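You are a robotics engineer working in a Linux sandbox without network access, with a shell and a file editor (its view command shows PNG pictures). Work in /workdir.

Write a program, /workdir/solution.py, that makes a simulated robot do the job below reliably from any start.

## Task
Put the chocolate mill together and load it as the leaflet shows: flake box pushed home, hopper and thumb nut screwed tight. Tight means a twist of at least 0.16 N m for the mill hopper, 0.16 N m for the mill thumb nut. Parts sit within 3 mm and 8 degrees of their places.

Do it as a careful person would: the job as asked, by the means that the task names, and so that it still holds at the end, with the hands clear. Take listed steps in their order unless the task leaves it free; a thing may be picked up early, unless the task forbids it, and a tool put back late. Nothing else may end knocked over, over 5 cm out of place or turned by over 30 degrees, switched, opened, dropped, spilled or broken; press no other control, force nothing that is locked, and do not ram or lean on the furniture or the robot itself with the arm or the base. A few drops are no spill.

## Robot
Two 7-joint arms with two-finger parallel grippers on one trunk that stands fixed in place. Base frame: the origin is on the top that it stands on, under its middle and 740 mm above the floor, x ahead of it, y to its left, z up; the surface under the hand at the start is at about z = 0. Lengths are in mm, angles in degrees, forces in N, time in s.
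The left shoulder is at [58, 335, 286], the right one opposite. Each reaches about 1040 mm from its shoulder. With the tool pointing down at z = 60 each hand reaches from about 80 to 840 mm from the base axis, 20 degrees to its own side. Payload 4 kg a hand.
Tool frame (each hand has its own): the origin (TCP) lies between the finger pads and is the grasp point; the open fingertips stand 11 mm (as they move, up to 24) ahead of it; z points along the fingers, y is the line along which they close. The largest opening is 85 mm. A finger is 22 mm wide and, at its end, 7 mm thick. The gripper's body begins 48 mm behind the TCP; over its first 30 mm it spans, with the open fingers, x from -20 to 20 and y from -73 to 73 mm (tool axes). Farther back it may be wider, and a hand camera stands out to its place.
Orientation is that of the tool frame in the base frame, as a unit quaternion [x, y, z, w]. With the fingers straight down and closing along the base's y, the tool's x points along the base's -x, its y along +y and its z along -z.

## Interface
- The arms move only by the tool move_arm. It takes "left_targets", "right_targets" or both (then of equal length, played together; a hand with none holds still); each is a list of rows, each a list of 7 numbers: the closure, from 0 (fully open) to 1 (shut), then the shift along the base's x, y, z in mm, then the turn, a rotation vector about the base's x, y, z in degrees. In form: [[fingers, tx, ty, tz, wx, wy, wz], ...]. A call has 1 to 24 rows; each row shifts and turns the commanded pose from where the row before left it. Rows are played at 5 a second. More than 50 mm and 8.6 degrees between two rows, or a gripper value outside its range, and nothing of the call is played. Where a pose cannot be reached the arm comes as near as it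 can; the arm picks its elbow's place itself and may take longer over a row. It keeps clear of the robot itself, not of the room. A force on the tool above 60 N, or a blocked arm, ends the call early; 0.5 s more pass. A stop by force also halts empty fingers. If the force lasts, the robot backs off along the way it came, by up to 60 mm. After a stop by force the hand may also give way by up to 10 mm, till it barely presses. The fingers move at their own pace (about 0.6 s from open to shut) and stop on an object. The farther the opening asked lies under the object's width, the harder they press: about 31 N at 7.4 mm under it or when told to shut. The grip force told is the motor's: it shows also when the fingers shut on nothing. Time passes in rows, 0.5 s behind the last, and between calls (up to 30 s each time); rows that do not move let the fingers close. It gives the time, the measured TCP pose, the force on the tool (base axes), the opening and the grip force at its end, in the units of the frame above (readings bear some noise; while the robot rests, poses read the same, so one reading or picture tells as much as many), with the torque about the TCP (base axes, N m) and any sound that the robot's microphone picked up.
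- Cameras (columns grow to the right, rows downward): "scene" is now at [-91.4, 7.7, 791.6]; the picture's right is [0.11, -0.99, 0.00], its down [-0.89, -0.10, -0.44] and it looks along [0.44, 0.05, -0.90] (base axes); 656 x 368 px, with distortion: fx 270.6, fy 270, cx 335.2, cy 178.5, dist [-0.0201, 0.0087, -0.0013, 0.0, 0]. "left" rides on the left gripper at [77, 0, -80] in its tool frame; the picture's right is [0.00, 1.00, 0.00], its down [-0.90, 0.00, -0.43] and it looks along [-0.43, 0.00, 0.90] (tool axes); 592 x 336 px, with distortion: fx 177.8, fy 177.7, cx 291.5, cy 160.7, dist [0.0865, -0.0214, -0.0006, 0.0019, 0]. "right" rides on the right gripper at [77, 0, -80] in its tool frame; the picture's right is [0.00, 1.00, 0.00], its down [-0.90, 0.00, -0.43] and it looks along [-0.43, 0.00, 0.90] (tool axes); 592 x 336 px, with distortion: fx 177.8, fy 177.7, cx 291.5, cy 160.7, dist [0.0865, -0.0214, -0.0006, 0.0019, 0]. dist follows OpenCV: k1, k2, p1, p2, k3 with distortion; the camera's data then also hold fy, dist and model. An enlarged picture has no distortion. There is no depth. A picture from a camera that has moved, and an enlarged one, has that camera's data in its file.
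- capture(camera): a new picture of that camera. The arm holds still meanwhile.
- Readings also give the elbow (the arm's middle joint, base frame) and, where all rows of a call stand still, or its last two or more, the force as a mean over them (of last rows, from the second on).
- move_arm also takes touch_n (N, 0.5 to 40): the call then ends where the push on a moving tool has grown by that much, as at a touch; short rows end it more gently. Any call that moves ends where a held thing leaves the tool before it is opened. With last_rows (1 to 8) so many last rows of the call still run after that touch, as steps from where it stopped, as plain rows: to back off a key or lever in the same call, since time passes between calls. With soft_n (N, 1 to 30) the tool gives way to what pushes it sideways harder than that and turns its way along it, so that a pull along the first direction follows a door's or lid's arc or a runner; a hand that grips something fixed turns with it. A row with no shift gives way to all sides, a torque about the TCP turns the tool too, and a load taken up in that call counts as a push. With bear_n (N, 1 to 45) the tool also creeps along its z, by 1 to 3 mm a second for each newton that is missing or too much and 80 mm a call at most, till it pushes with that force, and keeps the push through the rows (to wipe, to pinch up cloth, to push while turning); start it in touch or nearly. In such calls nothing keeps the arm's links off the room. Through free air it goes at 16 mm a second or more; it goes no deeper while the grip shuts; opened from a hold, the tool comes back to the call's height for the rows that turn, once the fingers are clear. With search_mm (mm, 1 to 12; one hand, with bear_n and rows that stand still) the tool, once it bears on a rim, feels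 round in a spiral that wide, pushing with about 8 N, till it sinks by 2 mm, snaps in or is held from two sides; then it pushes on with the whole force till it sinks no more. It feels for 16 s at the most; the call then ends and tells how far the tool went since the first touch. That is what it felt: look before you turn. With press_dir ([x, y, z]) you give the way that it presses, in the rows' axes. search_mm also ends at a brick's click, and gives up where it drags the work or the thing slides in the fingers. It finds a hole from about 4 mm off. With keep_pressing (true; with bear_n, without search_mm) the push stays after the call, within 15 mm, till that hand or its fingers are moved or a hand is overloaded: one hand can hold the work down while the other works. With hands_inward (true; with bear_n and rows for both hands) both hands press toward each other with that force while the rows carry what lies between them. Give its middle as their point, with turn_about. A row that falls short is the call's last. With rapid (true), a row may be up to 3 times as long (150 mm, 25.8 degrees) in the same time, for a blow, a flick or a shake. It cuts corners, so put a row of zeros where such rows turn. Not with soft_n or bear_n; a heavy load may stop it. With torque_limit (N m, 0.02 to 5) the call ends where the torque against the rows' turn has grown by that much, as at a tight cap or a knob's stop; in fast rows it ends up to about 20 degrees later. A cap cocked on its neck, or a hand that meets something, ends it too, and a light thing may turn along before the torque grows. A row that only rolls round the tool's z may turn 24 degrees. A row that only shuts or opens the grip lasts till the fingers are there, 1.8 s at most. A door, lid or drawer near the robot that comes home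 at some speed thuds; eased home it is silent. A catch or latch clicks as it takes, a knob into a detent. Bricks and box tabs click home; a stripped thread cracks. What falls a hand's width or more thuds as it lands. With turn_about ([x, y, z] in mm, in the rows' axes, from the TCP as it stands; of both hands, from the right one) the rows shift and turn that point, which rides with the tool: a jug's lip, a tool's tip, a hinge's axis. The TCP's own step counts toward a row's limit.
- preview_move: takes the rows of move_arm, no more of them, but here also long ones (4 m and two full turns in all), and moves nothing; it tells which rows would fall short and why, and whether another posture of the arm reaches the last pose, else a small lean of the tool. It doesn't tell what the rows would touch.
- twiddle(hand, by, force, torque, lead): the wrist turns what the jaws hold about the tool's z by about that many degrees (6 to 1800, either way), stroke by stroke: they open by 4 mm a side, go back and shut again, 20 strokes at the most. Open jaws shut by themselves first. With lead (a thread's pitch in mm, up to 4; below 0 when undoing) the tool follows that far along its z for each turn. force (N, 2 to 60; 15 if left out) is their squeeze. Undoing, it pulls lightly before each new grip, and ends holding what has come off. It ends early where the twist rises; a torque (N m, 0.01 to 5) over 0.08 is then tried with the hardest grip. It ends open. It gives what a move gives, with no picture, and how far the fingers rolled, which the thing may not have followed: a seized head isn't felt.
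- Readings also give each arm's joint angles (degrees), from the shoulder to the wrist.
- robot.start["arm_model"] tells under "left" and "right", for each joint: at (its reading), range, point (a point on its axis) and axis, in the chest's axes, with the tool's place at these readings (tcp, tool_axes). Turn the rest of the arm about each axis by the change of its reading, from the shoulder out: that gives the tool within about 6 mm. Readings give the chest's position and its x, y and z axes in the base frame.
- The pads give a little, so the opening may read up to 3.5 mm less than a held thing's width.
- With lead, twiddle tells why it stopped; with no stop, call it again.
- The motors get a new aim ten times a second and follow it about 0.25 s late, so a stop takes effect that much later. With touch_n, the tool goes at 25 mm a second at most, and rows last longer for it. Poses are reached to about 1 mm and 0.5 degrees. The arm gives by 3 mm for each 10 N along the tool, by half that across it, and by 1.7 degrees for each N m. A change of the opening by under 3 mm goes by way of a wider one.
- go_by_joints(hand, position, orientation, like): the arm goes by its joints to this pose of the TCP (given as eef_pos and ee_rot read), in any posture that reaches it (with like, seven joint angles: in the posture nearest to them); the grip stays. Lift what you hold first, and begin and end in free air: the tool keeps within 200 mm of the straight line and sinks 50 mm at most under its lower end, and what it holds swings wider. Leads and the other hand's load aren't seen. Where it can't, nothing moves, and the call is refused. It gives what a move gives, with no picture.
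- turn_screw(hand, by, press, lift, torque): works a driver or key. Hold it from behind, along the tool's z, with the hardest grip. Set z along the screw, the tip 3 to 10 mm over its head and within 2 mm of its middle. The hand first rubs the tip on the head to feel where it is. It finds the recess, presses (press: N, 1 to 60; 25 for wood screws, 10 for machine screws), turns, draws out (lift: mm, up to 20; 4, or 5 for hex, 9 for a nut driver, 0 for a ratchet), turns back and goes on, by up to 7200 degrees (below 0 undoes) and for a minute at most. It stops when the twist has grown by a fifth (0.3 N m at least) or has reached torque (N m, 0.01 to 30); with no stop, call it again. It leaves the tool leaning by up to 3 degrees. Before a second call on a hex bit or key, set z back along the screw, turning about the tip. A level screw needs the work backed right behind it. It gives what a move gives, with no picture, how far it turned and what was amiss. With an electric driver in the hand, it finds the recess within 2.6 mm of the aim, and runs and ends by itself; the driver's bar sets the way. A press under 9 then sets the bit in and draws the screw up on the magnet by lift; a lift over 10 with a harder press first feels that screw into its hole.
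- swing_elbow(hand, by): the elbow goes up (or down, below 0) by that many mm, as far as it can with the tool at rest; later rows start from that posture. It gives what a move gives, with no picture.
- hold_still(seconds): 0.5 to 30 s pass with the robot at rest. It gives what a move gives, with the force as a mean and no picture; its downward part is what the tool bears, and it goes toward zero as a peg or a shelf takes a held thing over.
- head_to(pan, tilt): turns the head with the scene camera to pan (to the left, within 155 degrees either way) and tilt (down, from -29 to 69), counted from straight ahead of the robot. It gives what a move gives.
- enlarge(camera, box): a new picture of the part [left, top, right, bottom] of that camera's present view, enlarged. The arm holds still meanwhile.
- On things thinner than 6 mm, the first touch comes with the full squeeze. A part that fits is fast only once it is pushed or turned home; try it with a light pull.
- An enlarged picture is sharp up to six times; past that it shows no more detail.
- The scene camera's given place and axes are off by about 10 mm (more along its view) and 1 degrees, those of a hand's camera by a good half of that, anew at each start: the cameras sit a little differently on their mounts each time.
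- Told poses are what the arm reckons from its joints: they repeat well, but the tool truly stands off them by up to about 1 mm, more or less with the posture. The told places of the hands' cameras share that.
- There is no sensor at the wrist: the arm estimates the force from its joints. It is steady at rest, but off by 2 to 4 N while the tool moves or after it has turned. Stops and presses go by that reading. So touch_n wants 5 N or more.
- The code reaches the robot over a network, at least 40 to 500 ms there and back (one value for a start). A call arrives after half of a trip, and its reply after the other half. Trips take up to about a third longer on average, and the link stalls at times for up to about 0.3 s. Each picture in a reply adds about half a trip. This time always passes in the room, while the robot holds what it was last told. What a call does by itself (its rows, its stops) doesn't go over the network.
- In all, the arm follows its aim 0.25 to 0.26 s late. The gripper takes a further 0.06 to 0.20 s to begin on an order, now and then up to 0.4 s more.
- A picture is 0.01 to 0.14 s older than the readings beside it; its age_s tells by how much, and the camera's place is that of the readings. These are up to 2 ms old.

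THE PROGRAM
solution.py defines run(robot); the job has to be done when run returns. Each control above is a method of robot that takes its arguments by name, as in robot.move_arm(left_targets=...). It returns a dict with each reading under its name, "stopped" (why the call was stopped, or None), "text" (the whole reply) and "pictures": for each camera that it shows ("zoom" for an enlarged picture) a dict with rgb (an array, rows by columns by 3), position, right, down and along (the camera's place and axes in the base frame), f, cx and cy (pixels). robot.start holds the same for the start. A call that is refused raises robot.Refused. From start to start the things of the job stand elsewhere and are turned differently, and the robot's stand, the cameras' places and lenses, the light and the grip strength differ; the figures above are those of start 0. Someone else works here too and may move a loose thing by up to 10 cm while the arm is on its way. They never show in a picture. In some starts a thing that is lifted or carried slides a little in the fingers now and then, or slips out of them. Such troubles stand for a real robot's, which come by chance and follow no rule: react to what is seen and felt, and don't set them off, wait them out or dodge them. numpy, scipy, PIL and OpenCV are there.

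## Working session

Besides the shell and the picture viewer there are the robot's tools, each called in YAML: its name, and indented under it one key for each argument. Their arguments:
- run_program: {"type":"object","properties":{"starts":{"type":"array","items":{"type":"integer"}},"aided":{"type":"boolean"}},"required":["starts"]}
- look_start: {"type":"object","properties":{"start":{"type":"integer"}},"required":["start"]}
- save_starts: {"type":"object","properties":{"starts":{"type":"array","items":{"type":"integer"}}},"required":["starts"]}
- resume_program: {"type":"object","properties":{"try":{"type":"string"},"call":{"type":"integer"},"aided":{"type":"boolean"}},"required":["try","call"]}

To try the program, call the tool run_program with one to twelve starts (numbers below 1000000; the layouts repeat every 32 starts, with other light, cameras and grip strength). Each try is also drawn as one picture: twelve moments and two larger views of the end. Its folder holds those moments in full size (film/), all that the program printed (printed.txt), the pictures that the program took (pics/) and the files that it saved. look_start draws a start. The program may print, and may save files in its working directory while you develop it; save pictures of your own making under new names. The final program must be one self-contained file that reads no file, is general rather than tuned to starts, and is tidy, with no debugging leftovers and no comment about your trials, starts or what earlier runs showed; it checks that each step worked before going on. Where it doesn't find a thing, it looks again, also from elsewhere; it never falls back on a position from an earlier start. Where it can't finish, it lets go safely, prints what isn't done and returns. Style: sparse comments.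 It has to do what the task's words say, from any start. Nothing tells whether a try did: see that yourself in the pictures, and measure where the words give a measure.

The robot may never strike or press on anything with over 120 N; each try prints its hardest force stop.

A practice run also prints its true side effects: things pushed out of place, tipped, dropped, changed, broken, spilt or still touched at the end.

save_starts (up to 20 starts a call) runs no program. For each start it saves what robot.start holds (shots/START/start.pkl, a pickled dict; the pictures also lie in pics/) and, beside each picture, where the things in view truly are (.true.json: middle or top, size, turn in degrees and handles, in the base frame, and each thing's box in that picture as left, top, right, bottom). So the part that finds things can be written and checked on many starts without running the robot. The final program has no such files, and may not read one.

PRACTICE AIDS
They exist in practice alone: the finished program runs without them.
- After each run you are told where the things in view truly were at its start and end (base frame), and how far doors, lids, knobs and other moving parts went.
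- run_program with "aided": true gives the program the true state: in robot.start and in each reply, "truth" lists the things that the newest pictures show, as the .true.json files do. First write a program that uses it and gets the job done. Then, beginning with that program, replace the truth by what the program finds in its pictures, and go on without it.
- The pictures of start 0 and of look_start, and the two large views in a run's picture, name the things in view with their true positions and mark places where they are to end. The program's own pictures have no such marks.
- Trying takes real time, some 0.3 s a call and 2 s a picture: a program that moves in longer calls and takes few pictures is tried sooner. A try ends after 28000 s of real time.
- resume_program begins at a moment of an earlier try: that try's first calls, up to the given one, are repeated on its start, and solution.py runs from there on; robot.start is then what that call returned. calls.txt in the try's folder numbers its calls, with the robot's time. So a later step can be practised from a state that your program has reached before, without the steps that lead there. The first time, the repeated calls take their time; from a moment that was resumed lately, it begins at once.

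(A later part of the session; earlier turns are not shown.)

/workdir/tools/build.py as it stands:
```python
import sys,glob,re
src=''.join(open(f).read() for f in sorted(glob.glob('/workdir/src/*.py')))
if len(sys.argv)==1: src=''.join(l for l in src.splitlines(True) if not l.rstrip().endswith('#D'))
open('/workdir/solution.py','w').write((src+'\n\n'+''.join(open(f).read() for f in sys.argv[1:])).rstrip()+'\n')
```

```bash
cd /workdir && grep -E "SETBACK|GRIP flake|pin|measure flake|leads" runs/022_start53/out.txt | cut -c1-220 | head -60
```

```text
  17.9 leads base [(0.75, [329.0, -49.0]), (0.75, [198.0, -39.0]), (0.75, [191.0, -136.0]), (0.75, [329.0, -113.0])]
  17.9 pin base [242.73 -90.87  -9.3 ] yaw 88.4 tilt 0.2 0.82
  70.5 leads flake box [(0.78, [457.0, 10.0]), (0.77, [457.0, 10.0]), (0.37, [275.0, 378.0]), (0.31, [309.0, 417.0]), (0.31, [275.0, 377.0])]
  70.5 pin flake box [437.09 -39.19   1.27] yaw 156.2 tilt 1.3 0.72
  70.5 leads crank [(0.68, [391.0, -492.0]), (0.36, [196.0, -107.0]), (0.25, [195.0, -56.0])]
  70.5 pin crank [ 366.19 -547.99    6.65] yaw 67.9 tilt 0.9 0.73
  70.5 leads hopper [(0.81, [275.0, 379.0]), (0.81, [305.0, 415.0]), (0.15, [454.0, -244.0])]
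  70.5 pin hopper [289.16 395.78   0.74] yaw -0.1 tilt 0.3 0.84
  70.5 leads press plate [(0.74, [264.0, -329.0]), (0.73, [265.0, -331.0]), (0.53, [244.0, -86.0]), (0.51, [242.0, -92.0]), (0.51, [244.0, -86.0])]
  70.5 pin press plate [ 272.45 -337.68    4.88] yaw 7.8 tilt 0.1 0.81
  70.5 leads grating disc [(0.77, [584.0, 243.0]), (0.36, [268.0, -383.0]), (0.35, [269.0, -383.0]), (0.32, [319.0, -377.0]), (0.31, [655.0, -326.0])]
  70.5 pin grating disc [582.34 240.89   4.24] yaw 0.0 tilt 0.2 0.80
  70.5 leads chocolate wheel [(0.87, [409.0, -129.0]), (0.86, [409.0, -128.0]), (0.23, [195.0, -8.0]), (0.21, [149.0, -37.0]), (0.21, [240.0, -10.0])]
  70.5 pin chocolate wheel [ 395.55 -133.78    4.35] yaw -0.0 tilt 0.1 0.88
  70.5 leads thumb nut [(0.59, [463.0, -248.0]), (0.42, [316.0, 422.0]), (0.3, [279.0, 382.0]), (0.3, [279.0, 383.0])]
  70.5 pin thumb nut [ 456.61 -247.48    7.87] yaw 3.0 tilt 30.8 0.80
  92.9 pin chocolate wheel [ 397.59 -134.68   -0.65] yaw -0.0 tilt 0.2 0.93
 118.4 pin flake box [438.41 -40.16  -3.76] yaw 156.6 tilt 2.2 0.65
 118.4 GRIP flake box right 57 -1.10 [446.64 -18.24  35.62] yaw 66.6 tilt 177.8
 124.2 measure flake box [438.57 -41.59  -0.  ] yaw 158.8 tilt 0.0 [ 0.16 -1.43 -1.67 -0.21  2.22  2.25] 0.11 0.05
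 124.2 pin flake box [404.54 -24.95   8.89] yaw 59.9 tilt 12.1 0.13
 124.2 measure flake box [404.36 -26.33   6.89] yaw 60.0 tilt 12.1 [-34.05  13.84   5.22 -10.62  -4.09 -96.28] 0.21 0.12
 124.2 SETBACK flake box it is no longer where it was
 128.7 pin flake box [407.65 -22.81   1.85] yaw 69.0 tilt 8.0 0.16
 128.7 leads flake box []
 128.7 SETBACK flake box it is no longer where it was
 134.2 leads flake box [(0.77, [438.0, 94.0])]
 134.2 pin flake box [415.38  45.6    2.16] yaw 155.9 tilt 1.6 0.78
 148.4 pin flake box [417.04  46.82   0.1 ] yaw 155.6 tilt 3.6 0.70
 148.4 GRIP flake box left 57 -0.26 [427.36  68.07  39.46] yaw 65.7 tilt 173.4
 153.2 measure flake box [416.81  47.05   0.  ] yaw 155.8 tilt 0.0 [-0.23  0.23 -2.8  -3.57  0.56  0.24] 0.50 0.50
 153.2 pin flake box [417.62  48.29   1.48] yaw 155.8 tilt 3.0 0.64
 153.2 measure flake box [416.84  47.05   0.  ] yaw 155.8 tilt 0.0 [-0.2   0.22 -2.8  -3.57  0.56  0.22] 0.50 0.50
 153.2 SETBACK flake box it is no longer where it was
 157.9 pin flake box [412.03  46.97  -1.71] yaw 154.6 tilt 9.1 0.61
 157.9 GRIP flake box left 57 -1.10 [426.78  65.63  39.01] yaw 64.4 tilt 170.9
 162.2 measure flake box [416.    44.47   0.58] yaw 155.7 tilt 1.1 [ 3.97 -2.5  -4.72 -4.55 -6.5   1.22] 0.65 0.65
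 162.2 GRIP flake box left 57 -1.10 [426.5   66.07  34.12] yaw 65.7 tilt 178.9
 164.0 measure flake box [415.36  44.55   0.  ] yaw 155.5 tilt 0.0 [-0.64  0.08 -0.58 -0.46 -1.05 -0.23] 0.59 0.59
 206.2 pin grating disc [587.1  240.32  -0.07] yaw -0.0 tilt 0.3 0.81
 245.6 pin hopper [291.79 394.07   0.  ] yaw -0.0 tilt 0.3 0.82
 271.2 pin hopper [361.69 220.08   8.7 ] yaw -0.0 tilt 0.2 0.89
 380.7 pin chocolate wheel [339.66  79.45   0.72] yaw 0.0 tilt 0.3 0.91
 407.9 pin press plate [ 269.32 -335.05    7.97] yaw 2.0 tilt 0.3 0.76
 450.8 pin crank [ 369.02 -550.37    0.4 ] yaw 67.2 tilt 0.4 0.83
 473.6 pin crank [ 360.66 -488.66    0.38] yaw 89.9 tilt 0.5 0.84
 507.7 pin thumb nut [ 457.26 -247.6     4.92] yaw 3.1 tilt 31.0 0.90
 544.7 pin thumb nut [ 379.9  -240.2     7.97] yaw 0.0 tilt 0.6 0.93
```

```bash
cd /workdir && python3 tools/build.py && sed -n 1,365p solution.py
```

```text
"""Puts the chocolate mill together in the leaflet's order.

Parts are found by matching their edges in the pictures. Lengths are in mm and
angles in degrees; a pose is a 4 x 4 matrix.
"""
import collections
import contextlib
import copy
import functools
import itertools

import cv2
import numpy as np
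from scipy import ndimage
from scipy.optimize import least_squares
from scipy.spatial.distance import cdist
from scipy.spatial.transform import Rotation

X, Y, Z = np.eye(3)


# ---------------------------------------------------------------- geometry

def pose(position=(0, 0, 0), rotation=None):
    result = np.eye(4)
    result[:3, 3] = position
    if rotation is not None:
        result[:3, :3] = rotation
    return result


def shift(x, y, z):
    return pose((x, y, z))


def turn(vector):
    return pose(rotation=cv2.Rodrigues(np.radians(np.asarray(vector, float)))[0])


def turn_vector(frame):
    return Rotation.from_matrix(frame[:3, :3]).as_rotvec(degrees=True)


def inverse(frame):
    return pose(-frame[:3, :3].T @ frame[:3, 3], frame[:3, :3].T)


def apply(frame, points):
    return np.asarray(points, float) @ frame[:3, :3].T + frame[:3, 3]


def nudged(frame, step, vector=(0, 0, 0)):
    """The frame shifted, and turned about its own origin, in the parent's axes."""
    return pose(frame[:3, 3] + step, turn(vector)[:3, :3] @ frame[:3, :3])


def difference(start, end):
    """The shift and the turn that lead from one pose to another."""
    return np.r_[end[:3, 3] - start[:3, 3], turn_vector(end @ inverse(start))]


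def close(first, second, distance, angle):
    change = difference(first, second)
    return length(change[:3]) < distance and length(change[3:]) < angle


def length(vector):
    return np.linalg.norm(vector, axis=-1)


def unit(vector):
    return vector / np.maximum(length(vector), 1e-9)[..., None]


def heading(vector):
    return float(np.degrees(np.arctan2(vector[1], vector[0])))


def angle_between(a, b):
    return float(np.degrees(np.arccos(np.clip(unit(a) @ unit(b), -1, 1))))


def wrapped(angle, period=360):
    return (angle + period / 2) % period - period / 2


# ---------------------------------------------------------------- shapes

class Cone:
    """A cut cone about the z of its frame; rims tells which ends show an edge, as a foot does from below."""

    def __init__(self, r0, r1, z0, z1, rims=(1, 1), frame=None, hole=False, paint=None, count=40):
        self.r, self.z, self.rims, self.hole, self.paint = (r0, r1), (z0, z1), rims, hole, paint
        self.frame = np.eye(4) if frame is None else frame
        self.back = inverse(self.frame)
        angles = np.arange(count) * 2 * np.pi / count
        self.ring = np.stack([np.cos(angles), np.sin(angles), 0 * angles], 1)
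        self.slope = (r1 - r0) / (z1 - z0)
        self.steps = max(1, round((z1 - z0) / 3))

    def depth(self, points):
        x, y, z = np.moveaxis(apply(self.back, points), -1, 0)
        side = np.hypot(x, y) - self.r[0] - self.slope * (z - self.z[0])
        ends = np.maximum(self.z[0] - z, z - self.z[1])
        return np.maximum(side, ends - 0.6 * self.hole)

    def line(self, outward):
        low, high = (outward * r + Z * z for r, z in zip(self.r, self.z))
        return segment(low, high, self.steps)

    def edges(self, eye):
        x, y, z = apply(self.back, eye)
        found = [(self.ring * r + Z * end, np.cross(Z, self.ring))
                 for r, end, shown in zip(self.r, self.z, self.rims) if shown or z < end == 0]
        graze = (self.r[0] + self.slope * (z - self.z[0])) / max(np.hypot(x, y), 1e-6)
        if abs(graze) < 1 and not self.hole:
            for angle in np.arctan2(y, x) + np.array([-1, 1]) * np.arccos(graze):
                found.append(self.line(X * np.cos(angle) + Y * np.sin(angle)))
        return [(apply(self.frame, p), d @ self.frame[:3, :3].T) for p, d in found]

    def skin(self):
        ring = self.ring[::2]
        found = [self.line(outward)[0] for outward in ring]
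        found += [ring * r * k + Z * z for r, z in zip(self.r, self.z) for k in (0.6, 0.75, 0.92, 1)]
        return apply(self.frame, np.concatenate(found))


class Prism:
    """A convex outline, given anticlockwise, drawn out along z."""

    def __init__(self, outline, z0, z1, rims=(1, 1), hole=False, paint=None, spacing=3.0, posts=True):
        self.corners = np.c_[np.array(outline, float), np.zeros(len(outline))]
        self.z, self.rims, self.hole, self.paint, self.posts = (z0, z1), rims, hole, paint, posts
        self.sides = np.roll(self.corners, -1, 0) - self.corners
        self.normals = unit(np.cross(self.sides, Z))
        self.offsets = (self.normals * self.corners).sum(1)
        self.steps = [max(1, round(size / spacing)) for size in (*length(self.sides), z1 - z0)]

    def depth(self, points):
        side = (points @ self.normals.T - self.offsets).max(-1)
        ends = np.maximum(self.z[0] - points[..., 2], points[..., 2] - self.z[1])
        return np.maximum(side, ends - 0.6 * self.hole)

    def edges(self, eye):
        found = [segment(corner + Z * z, corner + side + Z * z, steps)
                 for z, shown in zip(self.z, self.rims) if shown
                 for corner, side, steps in zip(self.corners, self.sides, self.steps)]
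        facing = self.normals @ eye > self.offsets
        for corner, outline in zip(self.corners, facing != np.roll(facing, 1)):
            if outline and self.posts and not self.hole:
                found.append(segment(corner + Z * self.z[0], corner + Z * self.z[1], self.steps[-1]))
        return found

    def skin(self):
        ring = np.concatenate([self.corners] + [segment(c, c + s, (n + 1) // 2)[0]
                                                for c, s, n in zip(self.corners, self.sides, self.steps)])
        middle = self.corners.mean(0)
        found = [ring + Z * z for z in np.linspace(*self.z, self.steps[-1] // 2 + 2)]
        found += [middle + (ring - middle) * k + Z * z for z in self.z for k in (0.3, 0.6, 0.8, 0.92)]
        return np.concatenate(found)


def segment(start, end, steps):
    share = (np.arange(steps)[:, None] + 0.7) / (steps + 0.4)
    return start + share * (end - start), np.tile(unit(end - start), (steps, 1))


def block(x0, x1, y0, y1, z0, z1, **options):
    return Prism([(x0, y0), (x1, y0), (x1, y1), (x0, y1)], z0, z1, **options)


class Shape:
    """Solids and holes; a hole is cut from all that is listed before it. Edges are soft over so many mm."""

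    def __init__(self, *pieces, soft=0.25):
        self.pieces, self.soft = pieces, soft
        skins = [piece.skin() for piece in pieces]
        paints = np.concatenate([[piece.paint or ""] * len(skin) for piece, skin in zip(pieces, skins)])
        skin = np.concatenate(skins)
        outside = np.abs(self.depth(skin)) < 0.2
        self.skin, self.paints = skin[outside], paints[outside]
        self.low, self.high = self.skin.min(0), self.skin.max(0)
        self.middle = (self.low + self.high) / 2
        self.radius = float(length(self.skin - self.middle).max())

    def depth(self, points):
        """About the distance from the surface; below zero inside."""
        result = np.full(points.shape[:-1], 1e3)
        for piece in self.pieces:
            own = piece.depth(points)
            result = np.maximum(result, -own) if piece.hole else np.minimum(result, own)
        return result

    def shows(self, points, eye):
        reach = np.r_[0.7, 1.5, 2.5, np.linspace(4, 1.6 * self.radius, 16)]
        rays = points[:, None] + unit(eye - points)[:, None] * reach[:, None]
        return self.depth(rays).min(1) > -0.15

    def hides(self, points, eye):
        """Whether it stands between the eye and these points of something else."""
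        toward = unit(eye - points)
        nearest = ((self.middle - points) * toward).sum(-1, keepdims=True)
        reach = np.maximum(nearest + np.linspace(-1, 1, 28) * self.radius, 3)
        return self.depth(points[..., None, :] + toward[..., None, :] * reach[..., None]).min(-1) < 0.7

    def edges(self, eye, stride=1):
        """Points and directions of the edges that show from the eye."""
        found = [edge for piece in self.pieces for edge in piece.edges(eye)]
        points, directions = (np.concatenate(column)[::stride] for column in zip(*found))
        keep = (np.abs(self.depth(points)) < 0.25) & self.shows(points, eye)
        return points[keep], directions[keep]


# ---------------------------------------------------------------- the things

UPRIGHT, DOWN = np.eye(4), turn(X * 180)
MOUNT = shift(77, 0, -80) @ turn(Y * -25.47) @ turn(Z * 90)
PALM = 48

# Heights and depths in the base's own frame: z is the spindle, the drawer opens to -y.
DECK, HOUSING_FRONT, HOUSING_TOP, SPINDLE_TIP = 16, -47, 70, 153
BOX_HALF, BOX_KNOB_END, BOX_KNOB_HEIGHT, CRANK_THROW = 39, -61, 19.3, 61.3


def fingertip(width):
    """How far the fingertips stand ahead of the TCP at that opening."""
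    return float(np.sqrt(57.15 ** 2 - (width / 2 - 4.9) ** 2)) - 32.5


def slid(held, width, aside, outward, tilt):
    """A part's pose in the tool's frame after it has slid and turned between the pads."""
    pinch = fingertip(width) - 6
    return shift(aside, 0, pinch + outward) @ turn(Y * tilt) @ shift(0, 0, -pinch) @ held


@functools.cache
def hand_model(width):
    """The hand's shape at an opening of whole mm, and points all over it."""
    half, tip, knuckles = width / 2, fingertip(width), 65 + width / 10
    pieces = [block(-20, 20, -45, 45, -78, -PALM, spacing=5), block(-14, 14, -knuckles, knuckles, -95, -55, spacing=5),
              block(-38, 38, -40, 40, -142, -78, spacing=8), block(57, 108, -22, 22, -120, -69, spacing=5),
              block(-78, 44, -46, 46, -190, -140, spacing=8)]
    for reach, inner, outer, back, front in ((11, 0, 7.5, 38, 0), (8, 0, 15, 45, 16), (19.5, 0, 16, 60, 37),
                                             (14, 8, 33, 62, 43)):
        pieces += [block(-reach, reach, *sorted((side * (half + inner), side * (half + outer))),
                         tip - back, tip - front, spacing=3.5) for side in (-1, 1)]
    for side in (-1, 1):
        pieces.append(block(-19.5, 19.5, *sorted((side * (6 + 0.45 * half), side * (48 + 0.6 * half))),
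                            -55, tip - 60, spacing=5))
    shape = Shape(*pieces)
    cells = np.round(shape.skin / np.where(shape.skin[:, 2:] > -20, 3, 8))
    return shape, shape.skin[np.unique(cells, axis=0, return_index=True)[1]]


class Grip:
    """A way to hold a part: the tool's pose in the part's frame, and the opening."""

    def __init__(self, width, point, spin, pitch, reach, roll=0, drawback=0):
        self.width, self.drawback = width, drawback + abs(pitch) / 15 - reach / 10
        self.frame = (pose(point) @ turn(Z * spin) @ DOWN @ turn(X * roll) @ turn(Y * pitch)
                      @ shift(0, 0, reach - fingertip(width)))

    def suits(self, shape):
        """Whether the hand comes in and shuts without meeting the rest of the part."""
        states = ((self.width + 2.5, 0), (self.width + 13, 0), (self.width + 13, 12), (self.width + 13, 25))
        return all(shape.depth(apply(self.frame, hand_model(round(width))[1] - Z * back)).min() > 0.5
                   for width, back in states)


def top_grips(width, point, lowest, spins, pitches=(0,)):
    """Grips from above that leave the part bare below the given height."""
    return [Grip(width, point, spin, pitch,
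                 (point[2] - lowest - 11 * abs(np.sin(np.radians(pitch)))) / np.cos(np.radians(pitch)))
            for pitch in pitches for spin in spins]


def side_grips(width, point, spins, reaches):
    """Grips from all round, to stand a part up or bring it within reach."""
    return [Grip(width, point, spin, pitch, reach)
            for pitch in range(-150, 151, 15) for spin in spins for reach in reaches]


def end_grips(width, point, spins, reaches):
    """Grips that close along the part's z, to move it while it lies on its side."""
    return [Grip(width, point, spin, 0, reach, roll, 4) for spin in spins for roll in (-90, 90) for reach in reaches]


class Thing:
    """A thing on the table; frame is its pose, once it has been found.

    It looks the same again after a turn by period (0: round), may also lie on its rests, and is let go
    slack mm before its seat because the hand can't follow it further.
    """

    def __init__(self, name, shape, paint, period=360, seat=None, rests=(), grips=(), spare_grips=(),
                 slack=0, thread=0, lead=0):
        self.name, self.shape, self.paint, self.period = name, shape, paint, period
        self.seat, self.rests, self.grips, self.spare_grips = seat, rests, grips, spare_grips
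        self.slack, self.thread, self.lead = slack, thread, lead
        self.frame, self.last_seen, self.fitted = None, None, False

    @property
    def middle(self):
        return apply(self.frame, self.shape.middle)

    @property
    def is_loose(self):
        return self.seat is not None and not self.fitted

    @property
    def foot(self):
        return apply(self.frame, self.shape.skin)[:, 2].min()

    def sway(self, held, width):
        """Points in the tool's frame that it may get to by sliding and turning between the fingers."""
        return np.concatenate([apply(slid(held, width, 0, 12, tilt), self.shape.skin[::23])
                               for tilt in range(-90, 91, 30)])

    def sag(self, tool, held, width):
        """How much lower it may come to hang."""
        return apply(tool @ held, self.shape.skin[::23])[:, 2].min() - apply(tool, self.sway(held, width))[:, 2].min()

    def lose(self):
        self.frame, self.last_seen = None, self.middle


def make_base():
    return Thing("base", Shape(
        block(-47, 47, -47, 47, 61.5, 69, rims=(0, 1), posts=False, spacing=4, paint="brown"),
        Cone(28.7, 28.7, 61.5, 69, hole=True),
        block(-47, 47, -47, 47, 54, 61.5, rims=(1, 0), posts=False, spacing=4, paint="brown"),
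        Cone(21.9, 21.9, 54, 61.5, rims=(0, 1), hole=True),
        block(-44, -30, -44, 44, 14.5, 54, rims=(1, 0), spacing=5),
        block(30, 44, -44, 44, 14.5, 54, rims=(1, 0), spacing=5),
        block(-31, 31, 36, 44, 14.5, 54, rims=(1, 0), posts=False, spacing=5),
        block(-65, 65, -105, 60, 0, 14.5, spacing=5, paint="green"),
        block(-22, 22, -4, 4, 56, 60.5, rims=(0, 1), posts=False),
        Cone(4, 4, 60.5, 150, rims=(0, 0)),
        Cone(3, 3, 150, SPINDLE_TIP, rims=(0, 1), count=16)), "green")


def make_parts():
    """The parts in the leaflet's order, each with its seat on the base."""
    round_spins, lying = range(0, 360, 15), turn(X * 90)
    pull, knob = shift(0, -BOX_HALF, BOX_KNOB_HEIGHT) @ lying, shift(CRANK_THROW, 0, 0)
    box = Thing("flake box", Shape(
        block(-28.2, 28.2, -38.4, 38.4, 0, 35, paint="beech"),
        block(-24.1, 24.1, -35.3, 35.3, 4, 35, rims=(0, 1), hole=True),
        Cone(4.8, 4.8, 0, 10.8, (0, 0), pull),
        Cone(8.7, 8.7, 10.8, 18.6, (1, 0), pull, paint="brass", count=20),
        Cone(8.7, 6, 18.6, 21.9, (0, 1), pull, paint="brass", count=20), soft=0.8),
        "brass", 360, shift(0, -3.5, DECK), (turn(Y * 90), turn(Y * -90), turn(X * -90), DOWN),
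        top_grips(57, (0, -24, 25), 14, [-90], (0, -10, -20, 10)) + top_grips(57, (0, -24, 25), 12, [90], (30, 40))
        + [Grip(17.4, (0, -54, BOX_KNOB_HEIGHT), spin, pitch, 7, roll, 6)
           for spin in (-90, 90) for pitch in (0, 12, -12) for roll in range(-60, 61, 15)],
        [grip for y in (-20, 0, 20) for grip in side_grips(57, (0, y, 20), (-90, 90), [7])]
        + [Grip(17.4, (0, -54, BOX_KNOB_HEIGHT), spin, pitch, 7, roll, 6)
           for spin in (-90, 90) for pitch in range(-60, 61, 20) for roll in range(-180, 180, 15)], 45)
    disc = Thing("grating disc", Shape(
        Cone(26.8, 26.8, 0, 2, rims=(0, 1), paint="steel", count=56),
        Cone(8.9, 8.9, 2, 17.4, paint="steel", count=24),
        Cone(4.55, 4.55, 0, 17.4, hole=True, count=16)),
        "steel", 0, shift(0, 0, 62), (turn(X * 138), DOWN),
        top_grips(17.8, (0, 0, 14), 8, round_spins),
        side_grips(17.8, (0, 0, 12), round_spins, [4]) + side_grips(54, (0, 0, 1), round_spins, [6]), 14)
```

```bash
cd /workdir && cat src/d_view.py src/e_find.py | grep -v '#D$'
```

```text
# ---------------------------------------------------------------- pictures

# The range of each paint's tones, counted from those of the table's wood.
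PAINTS = {
    "wood": ((-1.2, -0.05, -0.07), (0.5, 0.05, 0.09)),
    "grey": ((-1.0, -0.26, -0.32), (0.7, -0.15, -0.19)),
    "steel": ((-0.6, -0.28, -0.34), (0.8, -0.11, -0.15)),
    "black": ((-1.8, -0.28, -0.36), (-0.5, -0.10, -0.16)),
    "green": ((-1.2, -0.52, -0.28), (-0.1, -0.27, -0.12)),
    "brown": ((-1.1, 0.08, -0.17), (-0.25, 0.32, 0.0)),
    "brass": ((-1.2, 0.04, 0.24), (0.3, 0.36, 0.75)),
    "beech": ((-1.0, 0.04, 0.03), (0.3, 0.18, 0.18)),
    "cream": ((-0.3, -0.20, -0.14), (0.7, -0.06, 0.03)),
}
PAINT_SLACK, GLARE_LOSS = np.float32([(0.12, 0.025, 0.03), (0, 0.25, 0)])


class View:
    """A picture as tones (brightness and two colour ratios, all logarithmic), with its camera."""

    def __init__(self, picture, frame=None, wood=(0, 0, 0), hidden=None):
        self.rgb = np.asarray(picture["rgb"])
        self.f, self.centre = float(picture["f"]), np.array([picture["cx"], picture["cy"]], float)
        self.bend = np.array(picture.get("dist", (0, 0))[:2], float)
        self.frame = camera_frame(picture) if frame is None else frame
        self.wood, self.hidden = np.float32(wood), hidden
        self.size = np.array(self.rgb.shape[1::-1])
        red, green, blue = cv2.split(np.log(cv2.GaussianBlur(self.rgb.astype(np.float32), (0, 0), 0.7) + 14))
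        self.tones = cv2.merge([(red + green + blue) / 3, 2 * (red - green), 1.5 * (green - blue)]) - self.wood

    def grain(self):
        """The contrast that plain surfaces show."""
        smooth = cv2.blur(self.tones, (1, 4))
        return float(np.percentile(length(smooth[::2, 2::2] - smooth[::2, :-2:2]), 40))

    def colours(self):
        """The tones and, as a fourth layer, the glare: where the red is overexposed."""
        return np.dstack([self.tones, np.minimum(3 * cv2.blur(np.float32(self.rgb[..., 0] > 250), (3, 3)), 1)])

    def around(self, point, radius, scale):
        """The part of the picture round a point, at so many pixels for one mm at most."""
        middle, half = self.project(point), 1.2 * radius * self.scale(point)
        low = np.clip(middle - half, 0, self.size - 16).astype(int)
        high = np.clip(middle + half, low + 16, self.size).astype(int)
        zoom = min(1.0, max(scale / self.scale(point), 12 / (high - low).min()))
        rgb = cv2.resize(self.rgb[low[1]:high[1], low[0]:high[0]], None, fx=zoom, fy=zoom,
                         interpolation=cv2.INTER_AREA)
        cx, cy = (self.centre - low + 0.5) * zoom - 0.5
        return View(dict(rgb=rgb, f=self.f * zoom, cx=cx, cy=cy, dist=self.bend), self.frame, self.wood, self.hidden)

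    def past(self, things):
        """The same picture, leaving out what these things hide."""
        posed = [(thing.shape, inverse(thing.frame)) for thing in things]

        def hidden(points, eye):
            behind = [shape.hides(apply(back, points), apply(back, eye)) for shape, back in posed]
            return np.any([self.hidden(points, eye), *behind], 0)

        view = copy.copy(self)
        view.hidden = hidden
        return view

    def ray(self, pixel):
        bent = (np.asarray(pixel, float) - self.centre) / self.f
        flat = bent
        for _ in range(4):
            flat = bent / (1 + self.bend[0] * (flat @ flat) + self.bend[1] * (flat @ flat) ** 2)
        return self.frame[:3, :3] @ np.r_[flat, 1]

    def point_at(self, pixel, height):
        ray = self.ray(pixel)
        return self.frame[:3, 3] + ray * (height - self.frame[2, 3]) / min(ray[2], -0.05)

    def project(self, points):
        local = apply(inverse(self.frame), points)
        flat = local[..., :2] / np.maximum(local[..., 2:], 1)
        if self.bend.any():
            square = np.minimum((flat ** 2).sum(-1, keepdims=True), 3.5)
            flat = flat * (1 + self.bend[0] * square + self.bend[1] * square ** 2)
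        return flat * self.f + self.centre

    def covers(self, points, margin=3):
        pixels = self.project(points)
        inside = ((pixels > margin) & (pixels < self.size - 1 - margin)).all(-1)
        return inside if self.hidden is None else inside & ~self.hidden(points, self.frame[:3, 3])

    def scale(self, point):
        """Pixels for one mm at that point."""
        return self.f / max((point - self.frame[:3, 3]) @ self.frame[:3, 2], 20)

    @staticmethod
    def sample(pixels, image):
        flat = pixels.reshape(len(pixels), -1, 2).astype(np.float32)
        values = cv2.remap(image, flat, None, cv2.INTER_LINEAR, borderMode=cv2.BORDER_REPLICATE)
        return values.reshape(pixels.shape[:-1] + image.shape[2:])


def likeness(colours, paint):
    (low, high), tones = np.float32(PAINTS[paint]), colours[..., :3]
    beyond = np.maximum(np.maximum(low - GLARE_LOSS * colours[..., 3:] - tones, tones - high), 0) / PAINT_SLACK
    return np.exp(-0.5 * (beyond ** 2).sum(-1))


def wood_tone(picture, spots):
    """The tone of the wood among those spots of the table."""
    view = View(picture)
    colours = view.sample(view.project(spots[view.covers(spots)]), view.colours)
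    wood = colours[colours[:, 2] > np.percentile(colours[:, 2], [5, 85]).mean()]
    matt = wood[wood[:, 3] <= np.percentile(wood[:, 3], 5)]
    return np.r_[np.median(wood[:, 0]), np.median(matt[:, 1:3], 0)]


def camera_frame(picture):
    axes = np.stack([picture[name] for name in ("right", "down", "along")], 1)
    return pose(picture["position"], Rotation.from_matrix(axes).as_matrix())


class Trace:
    """How strong the picture's edges are across each edge of a posed shape."""

    def __init__(self, shape, frame, view, reach):
        points, directions = shape.edges(apply(inverse(frame), view.frame[:3, 3]))
        points, directions = apply(frame, points), directions @ frame[:3, :3].T
        along = view.project(points + 0.1 * directions) - view.project(points)
        self.scale = view.scale(apply(frame, shape.middle))
        keep = view.covers(points) & (length(along) > 0.025 * self.scale)
        self.share = float(keep.mean())
        self.points, along = points[keep], unit(along[keep])
        if len(self.points) < 8:
            self.points = self.points[:0]
            return
        self.pixels = view.project(self.points)
        self.across = along[:, ::-1] * (1, -1)
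        self.pull = np.stack([((view.project(self.points + 0.1 * axis) - self.pixels) * self.across).sum(1)
                              for axis in (X, Y, Z)], 1) * 10 / self.scale
        stride = max(0.5, reach * self.scale / 14)
        count = int(max(reach * self.scale, 2.5) / stride) + 1
        gap = max(1, round(max(1.0, shape.soft * self.scale) / stride))
        offsets = np.arange(-count - gap, count + gap + 1) * stride
        spread = np.linspace(-1, 1, 5) * max(1.5, 1.1 * self.scale)
        grid = (self.pixels[:, None, None] + self.across[:, None, None] * offsets[:, None, None]
                + along[:, None, None] * spread[:, None])
        tones = view.sample(grid, view.tones).mean(2)
        self.contrast = length(tones[:, 2 * gap:] - tones[:, :-2 * gap])
        self.offsets = offsets[gap:-gap] / self.scale
        floor = max(0.02, 2.2 * view.grain)
        self.weight = (self.contrast ** 2 / (self.contrast ** 2 + floor ** 2)) ** 2 * np.sqrt(
            self.contrast / np.maximum(self.contrast.max(1, keepdims=True), 1e-6))
        peak = ndimage.maximum_filter1d(self.contrast, 2 * gap + 1, axis=1)
        self.weight *= (self.contrast / np.maximum(peak, 1e-6)) ** 4

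    def match(self, moved, blur):
        """Where the nearest strong edge lies for each point, and how sure that is."""
        blur = max(blur, 0.7 / self.scale)
        weight = self.weight * np.exp(-0.5 * ((self.offsets - moved[:, None]) / blur) ** 2)
        return weight @ self.offsets / (weight.sum(1) + 1e-9), weight.max(1)


def fit(shape, frame, view, blurs, give, home=None):
    """Moves a posed shape onto the picture's edges.

    give tells how far it may stray from home: mm along, then degrees about, the base frame's axes.
    """
    home = frame if home is None else home
    stiff = np.diag(1 / np.array(give, float) ** 2)
    for blur in blurs:
        trace = Trace(shape, frame, view, 3 * blur)
        if not len(trace.points):
            break
        slopes = np.c_[trace.pull, np.radians(np.cross(trace.points - frame[:3, 3], trace.pull))]
        strayed, step = difference(home, frame), np.zeros(6)
        for _ in range(6):
            aim, sure = trace.match(slopes @ step, blur)
            weighted = slopes.T * sure / (8 * blur ** 2)
            step = np.linalg.solve(weighted @ slopes + stiff, weighted @ aim - stiff @ strayed)
        frame = nudged(frame, step[:3], step[3:])
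    return frame


def reconcile(shape, sightings, mount):
    """The pose on the table and the camera's mount that agree best with all sightings, and the mm left over.

    A sighting is the tool's pose, the view, and the shape's pose in that view.
    """
    rays = []
    for tool, view, frame in sightings:
        points = Trace(shape, frame, view, 1).points
        rays.append((tool, apply(inverse(frame), points), apply(inverse(view.frame), points)))

    def unpack(values):
        return shift(*values[:2], 0) @ turn(Z * values[2]), nudged(mount, values[3:6], values[6:])

    def misses(values):
        placed, mounted = unpack(values)
        return np.concatenate([np.cross(apply(inverse(tool @ mounted) @ placed, points), unit(seen))
                               for tool, points, seen in rays]).ravel()

    result = least_squares(misses, np.r_[frame[:2, 3], heading(frame[:3, 0]), np.zeros(6)])
    return *unpack(result.x), float(np.sqrt(3 * np.mean(result.fun ** 2)))


# ---------------------------------------------------------------- finding things

def edge_maps(view):
    """For eight directions, how clearly an edge runs across it at each pixel."""
    dx, dy = (cv2.Sobel(view.tones, cv2.CV_32F, *order, scale=0.25) for order in ((1, 0), (0, 1)))
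    xx, xy, yy = (dx * dx).sum(-1), (dx * dy).sum(-1), (dy * dy).sum(-1)
    floor = max(0.04 ** 2, 6 * float(np.percentile(xx + yy, 30)))
    maps = []
    for angle in np.arange(8) * np.pi / 8:
        cos, sin = float(np.cos(angle)), float(np.sin(angle))
        power = cos * cos * xx + 2 * cos * sin * xy + sin * sin * yy
        clear = cv2.GaussianBlur(power / (power + floor) * (power / (xx + yy + 1e-9)) ** 3, (0, 0), 0.8)
        maps.append(clear - 0.5 * cv2.GaussianBlur(clear, (0, 0), 4))
    return maps


def turnings(thing):
    """The ways it may stand: upright, or leaning on an edge."""
    spins = [turn(Z * spin) for spin in np.arange(0, thing.period or 1, 7.5 if thing.period == 360 else 22.5)]
    if thing.seat is None:
        return spins
    leans = ([turn(axis * 11) for axis in (X, -X, Y, -Y)] if thing.period == 360 else
             [turn(apply(turn(Z * way), X * lean)) for lean in (14, 29) for way in range(0, 360, 40)])
    return [spin @ lean for spin in spins for lean in [np.eye(4), *leans]]


def tumbles(thing):
    """The ways it may lie after a fall."""
    spins = [turn(Z * spin) for spin in range(0, 360, 8)]
    return [turning @ rest for rest in thing.rests for turning in (turnings(thing) if rest is DOWN else spins)]


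def levelled(frame):
    """The frame with its z set upright."""
    return nudged(frame, 0, unit(np.cross(frame[:3, 2], Z)) * angle_between(frame[:3, 2], Z))


def grounded(frame):
    """The frame set flat on the table."""
    return shift(*frame[:2, 3], 0) @ turn(Z * heading(frame[:3, 0]))


def settle(shape, frame, view):
    """Slides a pose along the line of sight till it rests on the table or a board, and fits it there."""
    flat = angle_between(frame[:3, 2], Z) < 3.2
    for blur in (0.8, 0.5, 0.35):
        frame = levelled(frame) if flat else frame
        foot, sight = apply(frame, shape.skin)[:, 2].min(), apply(frame, shape.middle) - view.frame[:3, 3]
        if foot < BOARD.high[2] + 5:
            frame = nudged(frame, sight / sight[2] * (BOARD.high[2] * (foot > BOARD.middle[2]) - foot))
        frame = fit(shape, frame, view, [blur], (5, 5, 0.03, *[0.01 if flat else 3] * 2, 5))
    return frame


def painted(shape, frame, eye):
    """Some of the points that show from the eye, for each paint."""
    found = {}
    for paint in sorted(set(shape.paints) - {""}):
        points = shape.skin[shape.paints == paint]
        points = points[::len(points) // 45 | 1]
        points = points[shape.shows(points, apply(inverse(frame), eye))]
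        if len(points) > 3:
            found[paint] = apply(frame, points + 0.12 * (points.mean(0) - points))
    return found


def paint_match(shape, frame, view):
    shares = []
    for paint, points in painted(shape, frame, view.frame[:3, 3]).items():
        points = points[view.covers(points)]
        if len(points) > 3:
            shares.append(likeness(view.sample(view.project(points), view.colours), paint).mean())
    return float(np.mean(shares)) if shares else 0.0


class Sighting:
    """How well a picture bears out a posed shape: from 0 to 1 by its edges, and in all as quality."""

    def __init__(self, shape, frame, view):
        trace = Trace(shape, frame, view, 4)
        self.frame, self.share, self.edges, self.quality, self.merit = frame, trace.share, 0.0, 0.0, -np.inf
        if len(trace.points):
            apart = (trace.pixels[:, None] - trace.pixels) / trace.scale
            same_line = ((length(apart) < 5) & (np.abs((apart * trace.across).sum(-1)) < 1.2)
                         & (np.abs(trace.across @ trace.across.T) > 0.7))
            extent = 1 / same_line.sum(1)
            self.edges = float(np.average(trace.match(np.zeros(len(extent)), 0.6)[1], weights=extent))
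            self.quality = self.edges * min(1, 0.2 + 1.6 * paint_match(shape, frame, view)) * min(1, trace.share / 0.6)
            # Of two poses that fit equally well, the one that explains more edges has more merit.
            self.merit = (self.quality - 0.4) * extent.sum()


def best_of(sightings):
    return max(sightings, key=lambda sighting: sighting.merit)


def search(thing, view, near, reach, turns, ground=4.0, keep=6):
    """The best sighting of the thing within reach of a point."""
    shape, eye = thing.shape, view.frame[:3, 3]
    small = view.around(near, reach + shape.radius, 34 / shape.radius)
    paints = sorted(set(shape.paints) - {""})
    span = int(reach * small.scale(near)) + 1
    maps = np.pad(np.array(edge_maps(small) + [likeness(small.colours, paint) for paint in paints], np.float32),
                  ((0, 0), (2 * span, 2 * span), (2 * span, 2 * span)))
    windows = np.lib.stride_tricks.sliding_window_view(maps, (2 * span + 1,) * 2, axis=(1, 2))

    def tally(layers, pixels):
        column, row = np.clip(np.round(pixels).astype(int) + span, 0, small.size + 2 * span - 1).T
        return windows[layers, row, column].mean(0)

    guesses = []
    for turning in turns:
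        centred = turning @ pose(-shape.middle)
        height = ground - apply(centred, shape.skin[::3])[:, 2].min()
        frame = pose(small.point_at(small.project(near), height)) @ centred
        points, directions = shape.edges(apply(inverse(frame), eye), 2)
        pixels = small.project(apply(frame, points))
        along = small.project(apply(frame, points + directions)) - pixels
        score = tally(np.round(np.arctan2(along[:, 0], -along[:, 1]) * 8 / np.pi).astype(int) % 8, pixels)
        for paint, spots in painted(shape, frame, eye).items():
            score = score + 0.25 / len(paints) * tally(8 + paints.index(paint), small.project(spots))
        row, column = np.unravel_index(score.argmax(), score.shape)
        middle = small.point_at(small.project(near) + (column - span, row - span), height)
        guesses.append((score.max(), pose(middle) @ centred))
    guesses.sort(key=lambda guess: -guess[0])
    coarse = shape.radius / 22
    give = (30, 30, 8, *((8, 8, 10) if thing.seat is not None else (1, 1, 10)))
    fits = [fit(shape, frame, view, (coarse, coarse, 0.6 * coarse, 0.8, 0.5), give) for _, frame in guesses[:keep]]
    return best_of(Sighting(shape, frame, view) for frame in fits)


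def search_again(thing, view, reach):
    """The best sighting of the thing near its known place, turned as it was."""
    return search(thing, view, thing.middle, reach, [pose(rotation=thing.frame[:3, :3])], max(thing.foot, 0))


def hints(thing, view):
    """Pixels where the thing's paint gathers; steel also has to be dotted with holes."""
    scale = view.scale(view.point_at(view.size / 2, 0))
    size = min(12.0, thing.shape.radius / 3) if thing.period != 360 or thing.seat is None else 6.0
    clue = likeness(cv2.GaussianBlur(view.colours, (0, 0), 1.0), thing.paint)
    if thing.paint == "steel":
        kernel = cv2.getStructuringElement(cv2.MORPH_ELLIPSE, (2 * int(2 * scale + 1) + 1,) * 2)
        clue = clue * np.clip(cv2.morphologyEx(view.tones[..., 0], cv2.MORPH_BLACKHAT, kernel) * 12 - 0.3, 0.1, 4)
    clue = cv2.GaussianBlur(clue, (0, 0), max(1.0, size * scale))
    clue = clue + np.linspace(0, 1e-3, clue.size).reshape(clue.shape)  # breaks ties
    rows, columns = np.nonzero((clue == ndimage.maximum_filter(clue, int(40 * scale) | 1)) & (clue > 0.12))
    order = np.argsort(-clue[rows, columns])
    return list(zip(columns[order], rows[order]))


class Plan:
    """The table from above: where wood shows, and where something grey."""

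    CELL = 5.0

    def __init__(self, view):
        self.view = view
        xs, ys = np.arange(-150, 1100, self.CELL), np.arange(-1000, 1000, self.CELL)
        self.points = np.stack(np.meshgrid(xs, ys, [0.0], indexing="ij"), -1)[:, :, 0]
        seen = view.covers(self.points.reshape(-1, 3)).reshape(len(xs), len(ys))
        colours = view.sample(view.project(self.points), view.colours)
        self.wood, self.grey = (np.float32(likeness(colours, paint) * seen) for paint in ("wood", "grey"))

    def walls(self, skews):
        """The table's right, left and far edges, as outward normals and offsets."""
        wood = ndimage.binary_opening(cv2.blur(self.wood, (3, 3)) > 0.6, iterations=2)
        spots, offsets = self.points[wood & (self.points[..., 0] > 0)], np.arange(200, 1100, self.CELL)
        unlikely = (np.maximum(np.abs(offsets + offsets[:, None] - TABLE_WIDTH) - 30, 0) / 8) ** 2

        def ending(points, normal):
            counts = np.histogram(points @ normal, np.arange(180, 1160, self.CELL))[0]
            sums = np.convolve(counts, np.ones(4), "valid")
            return (sums[:-9] - sums[5:-4] - 2 * sums[9:])[:len(offsets)]

        found = []
        for skew in skews:
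            ahead, left, _ = turn(Z * skew)[:3, :3].T
            sides = ending(spots, -left)[:, None] + ending(spots, left) - unlikely
            to_right, to_left = offsets[list(np.unravel_index(sides.argmax(), sides.shape))]
            far = ending(spots[(spots @ left < to_left) & (spots @ left > -to_right)], ahead)
            walls = [(-left, to_right), (left, to_left), (ahead, offsets[far.argmax()])]
            found.append((sides.max() + far.max(), walls))
        return max(found, key=lambda entry: entry[0])[1]

    def find(self, patches, spins, allowed):
        """Where grey (weight above zero) and wooden patches fit best: the score and the pose."""
        half = int(np.abs([patch[:4] for patch in patches]).max() * 1.42 / self.CELL)
        steps = np.arange(-half, half + 1) * self.CELL
        grid = np.stack(np.meshgrid(steps, steps, [0.0], indexing="ij"), -1)[:, :, 0]
        best = (-1.0, None)
        for spin in spins:
            x, y, _ = np.moveaxis(apply(turn(Z * -spin), grid), -1, 0)
            masks = [(x > x0) & (x <= x1) & (y > y0) & (y <= y1) for x0, x1, y0, y1, _ in patches]
            kernel = sum(mask * patch[4] / mask.sum() for mask, patch in zip(masks, patches))
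            score = cv2.filter2D(self.grey - self.wood, -1, np.float32(kernel), borderType=cv2.BORDER_CONSTANT)
            cell = np.unravel_index(np.where(allowed, score, -1).argmax(), score.shape)
            if score[cell] > best[0]:
                best = (score[cell], pose(self.points[cell]) @ turn(Z * spin))
        return best

    def leaflet(self, walls):
        inside = np.min([offset - self.points @ normal for normal, offset in walls], 0)
        patches = [(0, 70, -205, 205, 0.4), (-30, 0, -210, 210, -0.3),
                   (0, 50, 230, 270, -0.15), (0, 50, -270, -230, -0.15)]
        foot = self.find(patches, heading(walls[2][0]) + np.arange(-20, 21, 2), inside > 100)[1]
        return fit(LEAFLET, foot @ LEAFLET_LEAN, self.view, (12, 8, 5, 3), (20, 20, 0.5, 0.2, 0.2, 3))

    def fixtures(self):
        """The walls and the leaflet. The far wall is the one before which the leaflet stands."""
        skew, found = heading(self.walls(np.arange(-60, 60, 0.5))[2][0]), []
        for way in (skew + more for more in (0, -90, 90) if abs(skew + more) < 100):
            walls = self.walls([way])
            leaflet = self.leaflet(walls)
            score = (0.3 + Sighting(LEAFLET, leaflet, self.view).edges) * paint_match(LEAFLET, leaflet, self.view)
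            found.append((score - abs(way) / 900, walls, leaflet))
        return max(found, key=lambda entry: entry[0])[1:]

    def boards(self, allowed):
        patches = [(-100, 100, -100, 100, 0.6), (100, 120, -100, 100, -0.1), (-120, -100, -100, 100, -0.1),
                   (-100, 100, 100, 120, -0.1), (-100, 100, -120, -100, -0.1)]
        found = []
        while len(found) < 4:
            score, board = self.find(patches, range(0, 90, 3), allowed)
            if score < 0.33:
                break
            found.append(fit(BOARD, board, self.view, (6, 4, 2.5, 2), (10, 10, 0.5, 0.2, 0.2, 3)))
            allowed = allowed & (length(self.points - board[:3, 3]) > 195)
        return found
```

```bash
cd /workdir && cat src/h_eyes.py | grep -v '#D$'; awk 'length>120' solution.py | wc -l; grep -n -E "note\(|keep\(|truth|#D|_tb|open\(" solution.py; python3 -m pyflakes solution.py 2>&1 | head
```

```text
# ---------------------------------------------------------------- looking

# Grades of a sighting, and the share of a thing's edges that is too little to go by.
LIKELY, SEATED, SURE, CLEAR = 0.45, 0.52, 0.58, 0.8
GLIMPSE = 0.05


class Eyes:
    """The three cameras, and what is known of how they sit on their mounts."""

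    def __init__(self, robot, room):
        self.robot, self.room = robot, room
        self.lenses = dict(robot.start["pictures"])
        ahead = np.array([(x, y, 0.0) for x in range(0, 450, 8) for y in range(-400, 400, 8)])
        self.wood, self.head_error = wood_tone(self.lenses["scene"], ahead), np.eye(4)

    def behind_arms(self):
        balls = np.concatenate([arm.bulk() for arm in self.room.arms])

        def hidden(points, eye):
            spread = np.sqrt(np.maximum(1 - ((LINK_RADIUS + 4) / length(balls - eye)) ** 2, 0))
            return (np.float32(unit(points - eye)) @ np.float32(unit(balls - eye)).T > spread).any(-1)
        return hidden

    @staticmethod
    def behind_fingers(arm):
        shape, back = hand_model(round(arm.width))[0], inverse(arm.tool)

        def hidden(points, eye):
            points, eye = apply(back, points), apply(back, eye)
            planes = np.array([19, 13, 10, 5, 0, -5, -10])
            shares = np.clip((planes - eye[0]) / np.minimum(points[..., :1] - eye[0], -1e-3), 0, 1)
            return shape.depth(eye + shares[..., None] * (points - eye)[..., None, :]).min(-1) < 1
        return hidden

    def view(self, picture, arm=None):
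        if arm:
            return View(picture, arm.tool @ arm.mount, arm.wood, self.behind_fingers(arm))
        return View(picture, camera_frame(picture) @ self.head_error, self.wood, self.behind_arms())

    def turn_head(self, pan, tilt):
        self.robot.head_to(pan=float(pan), tilt=float(tilt))
        self.lenses["scene"] = self.robot.capture(camera="scene")["pictures"]["scene"]
        return self.view(self.lenses["scene"])

    def enlarged(self, middle, half, arm):
        camera = arm.side if arm else "scene"
        middle = np.clip(middle, half, np.shape(self.lenses[camera]["rgb"])[1::-1] - half)
        box = np.round(np.r_[middle - half, middle + half]).astype(int).tolist()
        return self.view(self.robot.enlarge(camera=camera, box=box)["pictures"]["zoom"], arm)

    def close_up(self, point, radius, arm=None):
        """An enlarged picture round a point, from a hand's camera or else the head's."""
        wide = self.view(self.lenses[arm.side if arm else "scene"], arm)
        toward = unit(point - wide.frame[:3, 3])
        sideways = unit(np.cross(wide.frame[:3, 1], toward))
        spokes = np.array([sideways, np.cross(toward, sideways)])
        pixels = wide.project(point + radius * np.concatenate([spokes, -spokes]))
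        half = wide.size * np.clip((np.ptp(pixels, axis=0) / wide.size).max(), 1 / 6, 0.9) / 2
        return self.enlarged((pixels.min(0) + pixels.max(0)) / 2, half, arm)

    def map_table(self):
        room, plan = self.room, Plan(self.view(self.lenses["scene"]))
        room.walls, room.leaflet = plan.fixtures()
        room.boards = plan.boards(room.on_table(plan.points, 100) & room.on_table(plan.points + 90 * room.walls[2][0]))

    def learn_wood(self, arm):
        """Takes the table's tone as this hand's camera shows it."""
        picture = self.robot.capture(camera=arm.side)["pictures"][arm.side]
        arm.wood = wood_tone(picture, self.room.table_spots(10, 40))

    def tiles(self, arm=None):
        """Enlarged pictures that between them cover what a camera sees of the table."""
        wide = self.view(self.lenses[arm.side if arm else "scene"], arm)
        spots, views = self.room.table_spots(30, 60), []
        if arm:
            spots = spots[length(spots[:, :2] - arm.tool[:2, 3]) < 420]
        pixels = wide.project(spots[wide.covers(spots, 12)])
        half = wide.size * np.clip(wide.f / wide.frame[2, 3], 0.3, 0.6) / 2
        while len(pixels) > 2 and len(views) < 10:
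            covered = (np.abs(pixels - pixels[:, None]) < 0.85 * half).all(-1)
            best = np.argmax(covered @ (1 / covered.sum(1) ** 2))
            views.append(self.enlarged(pixels[best], half, arm))
            pixels = pixels[~covered[best]]
        return views

    def places_to_search(self):
        """Spots that between them lie near all of the table, those hidden from the head first."""
        spots = self.room.table_spots(40, 60)
        weights, near = np.where(self.view(self.lenses["scene"]).covers(spots), 1, 5), cdist(spots, spots) < 150
        while (near @ weights).max() > 2:
            best = np.argmax(near @ weights)
            weights[near[best]] = 0
            yield spots[best]

    @staticmethod
    def pin_down(thing, view, near, reach, ground=4.0):
        """Searches for the thing as it usually lies, and on its other sides."""
        found = search(thing, view, near, reach, turnings(thing), ground)
        if found.quality < CLEAR and thing.rests:
            fallen = search(thing, view, near, reach, tumbles(thing), ground)
            if fallen.merit > 1.15 * max(found.merit, 0):
                found = fallen
        return found

    def is_vacant(self, thing, point):
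        return all(other.shape.depth(apply(inverse(other.frame), point)) > 4
                   and length(other.middle - point) > 15 for other in self.room.besides(thing))

    def find(self, thing, views, arm=None):
        """Looks for the thing in wide pictures and makes sure in a close one."""
        shape, leads, tried = thing.shape, [], []
        spot = shape.skin[shape.paints == thing.paint].mean(0)
        reach = length(spot - shape.middle) + 0.5 * shape.radius
        upright = [turn(Z * spin) for spin in np.arange(0, thing.period or 1, 12 if thing.period == 360 else 45)]
        fallen = [turn(Z * spin) @ rest for rest in thing.rests for spin in range(0, 360, 20)]
        turns = upright if thing.last_seen is None else upright + fallen
        for view in views:
            points = (view.point_at(pixel, spot[2] + 4) for pixel in hints(thing, view))
            points = (p for p in points if self.room.on_table(p) and view.covers(p) and self.is_vacant(thing, p))
            leads += [(search(thing, view, p, reach, turns, keep=1).quality, p) for p in itertools.islice(points, 4)]
        leads.sort(key=lambda lead: -lead[0])
        for _, point in leads:
            if len(tried) < 3 and all(length(point - other) > 25 for other in tried):
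                tried.append(point)
                found = self.pin_down(thing, self.close_up(point, reach + shape.radius, arm), point, reach)
                if found.quality > SURE and self.is_vacant(thing, apply(found.frame, shape.middle)):
                    self.room.place(thing, found.frame)
                    return True
        return False

    def align_head(self, base):
        """Corrects the head camera's place by the base, which the hands have measured."""
        view = self.close_up(base.middle, base.shape.radius + 15)
        found = search_again(base, view, 50)
        frame = fit(base.shape, found.frame, view, (2, 1, 0.7, 0.5), (30, 30, 20, 1, 1, 2))
        if found.quality > LIKELY:
            self.head_error = self.head_error @ inverse(view.frame) @ base.frame @ inverse(frame) @ view.frame

    def look_at(self, arm, thing, margin):
        """A close picture of a thing, leaving out what the others hide."""
        return self.close_up(thing.middle, thing.shape.radius + margin, arm).past(self.room.besides(thing, 220))

    def inspect(self, arm, thing):
        """From well above: the thing's pose, and those of the things and boards beside it."""
        room, around = self.room, self.close_up(thing.middle, 130, arm)
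        room.boards = [fit(BOARD, board, around, (4, 2.5, 1.5, 1), (6, 6, 0.3, 0.1, 0.1, 2))
                       if length(board[:3, 3] - thing.middle) < 200 else board for board in room.boards]
        for other in room.besides(thing, 130):
            if other.is_loose and (found := search_again(other, around, 15)).quality > SURE:
                room.place(other, found.frame)
        view = self.look_at(arm, thing, 20)
        found = self.pin_down(thing, view, thing.middle, 20, max(thing.foot, 0))
        # Bare metal may mirror the table, so its edges are enough if it lies as it did.
        if found.quality > SEATED or (found := search_again(thing, view, 15)).edges > SURE:
            return room.place(thing, found.frame)
        thing.lose()
        if not self.find(thing, [around], arm):
            raise Setback("it is no longer where it was")

    def measure(self, arm, thing):
        """From near by: the exact pose of a thing that lies about where it is expected."""
        view, shape = self.look_at(arm, thing, 6), thing.shape

        def settled(start):
            frame = settle(shape, fit(shape, start, view, (2.5, 1.5, 1, 0.6), (8, 8, 5, 4, 4, 6)), view)
            return Sighting(shape, frame, view)

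        found = settled(thing.frame)
        if found.edges < SURE:
            found = settled(self.pin_down(thing, view, thing.middle, 25, max(thing.foot, 0)).frame)
            if found.quality < SEATED:
                raise Mishap("it is no longer where it was")
        thing.frame = found.frame

    def measure_base(self, arm, base):
        """The base's pose, if this camera sees enough of it past all that is on it or in the hand."""
        view = self.look_at(arm, base, -15)
        frame = fit(base.shape, base.frame, view, (3, 2, 1.2, 0.7, 0.4), (8, 8, 1.5, 0.2, 0.2, 4), grounded(base.frame))
        found = Sighting(base.shape, frame, view)
        if found.share < GLIMPSE:
            return
        if found.edges > LIKELY:
            return self.room.place(base, frame)
        around = self.close_up(base.middle, 200, arm)
        for thing in self.room.things:
            if not thing.is_loose:
                thing.lose()
        if not self.find(base, [around], arm):
            raise Setback("the base is no longer where it was")

    def check_load(self, arm):
        """Sees how the part sits in the fingers. A grip in which it has turned is not trusted again."""
        part, give, best = arm.load, (6, 6, 6, 6, 6, 6), None
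        view = self.look_at(arm, part, 5)
        for tilt, outward, aside in itertools.product(sorted(range(-90, 91, 15), key=abs), (0, 6, 12), (0, -6, 6)):
            start = arm.tool @ slid(arm.held, arm.width, aside, outward, tilt)
            found = Sighting(part.shape, fit(part.shape, start, view, (2.5, 1.5, 1, 0.6, 0.35, 0.25), give), view)
            best = max(best or found, found, key=lambda sighting: sighting.edges)
            if best.edges > SURE:
                break
        arm.firm = arm.firm and best.edges > SEATED and close(part.frame, best.frame, 15, 12)
        if best.edges > SEATED:
            arm.held, part.frame = inverse(arm.tool) @ best.frame, best.frame


0
python3.13: No module named pyflakes
```

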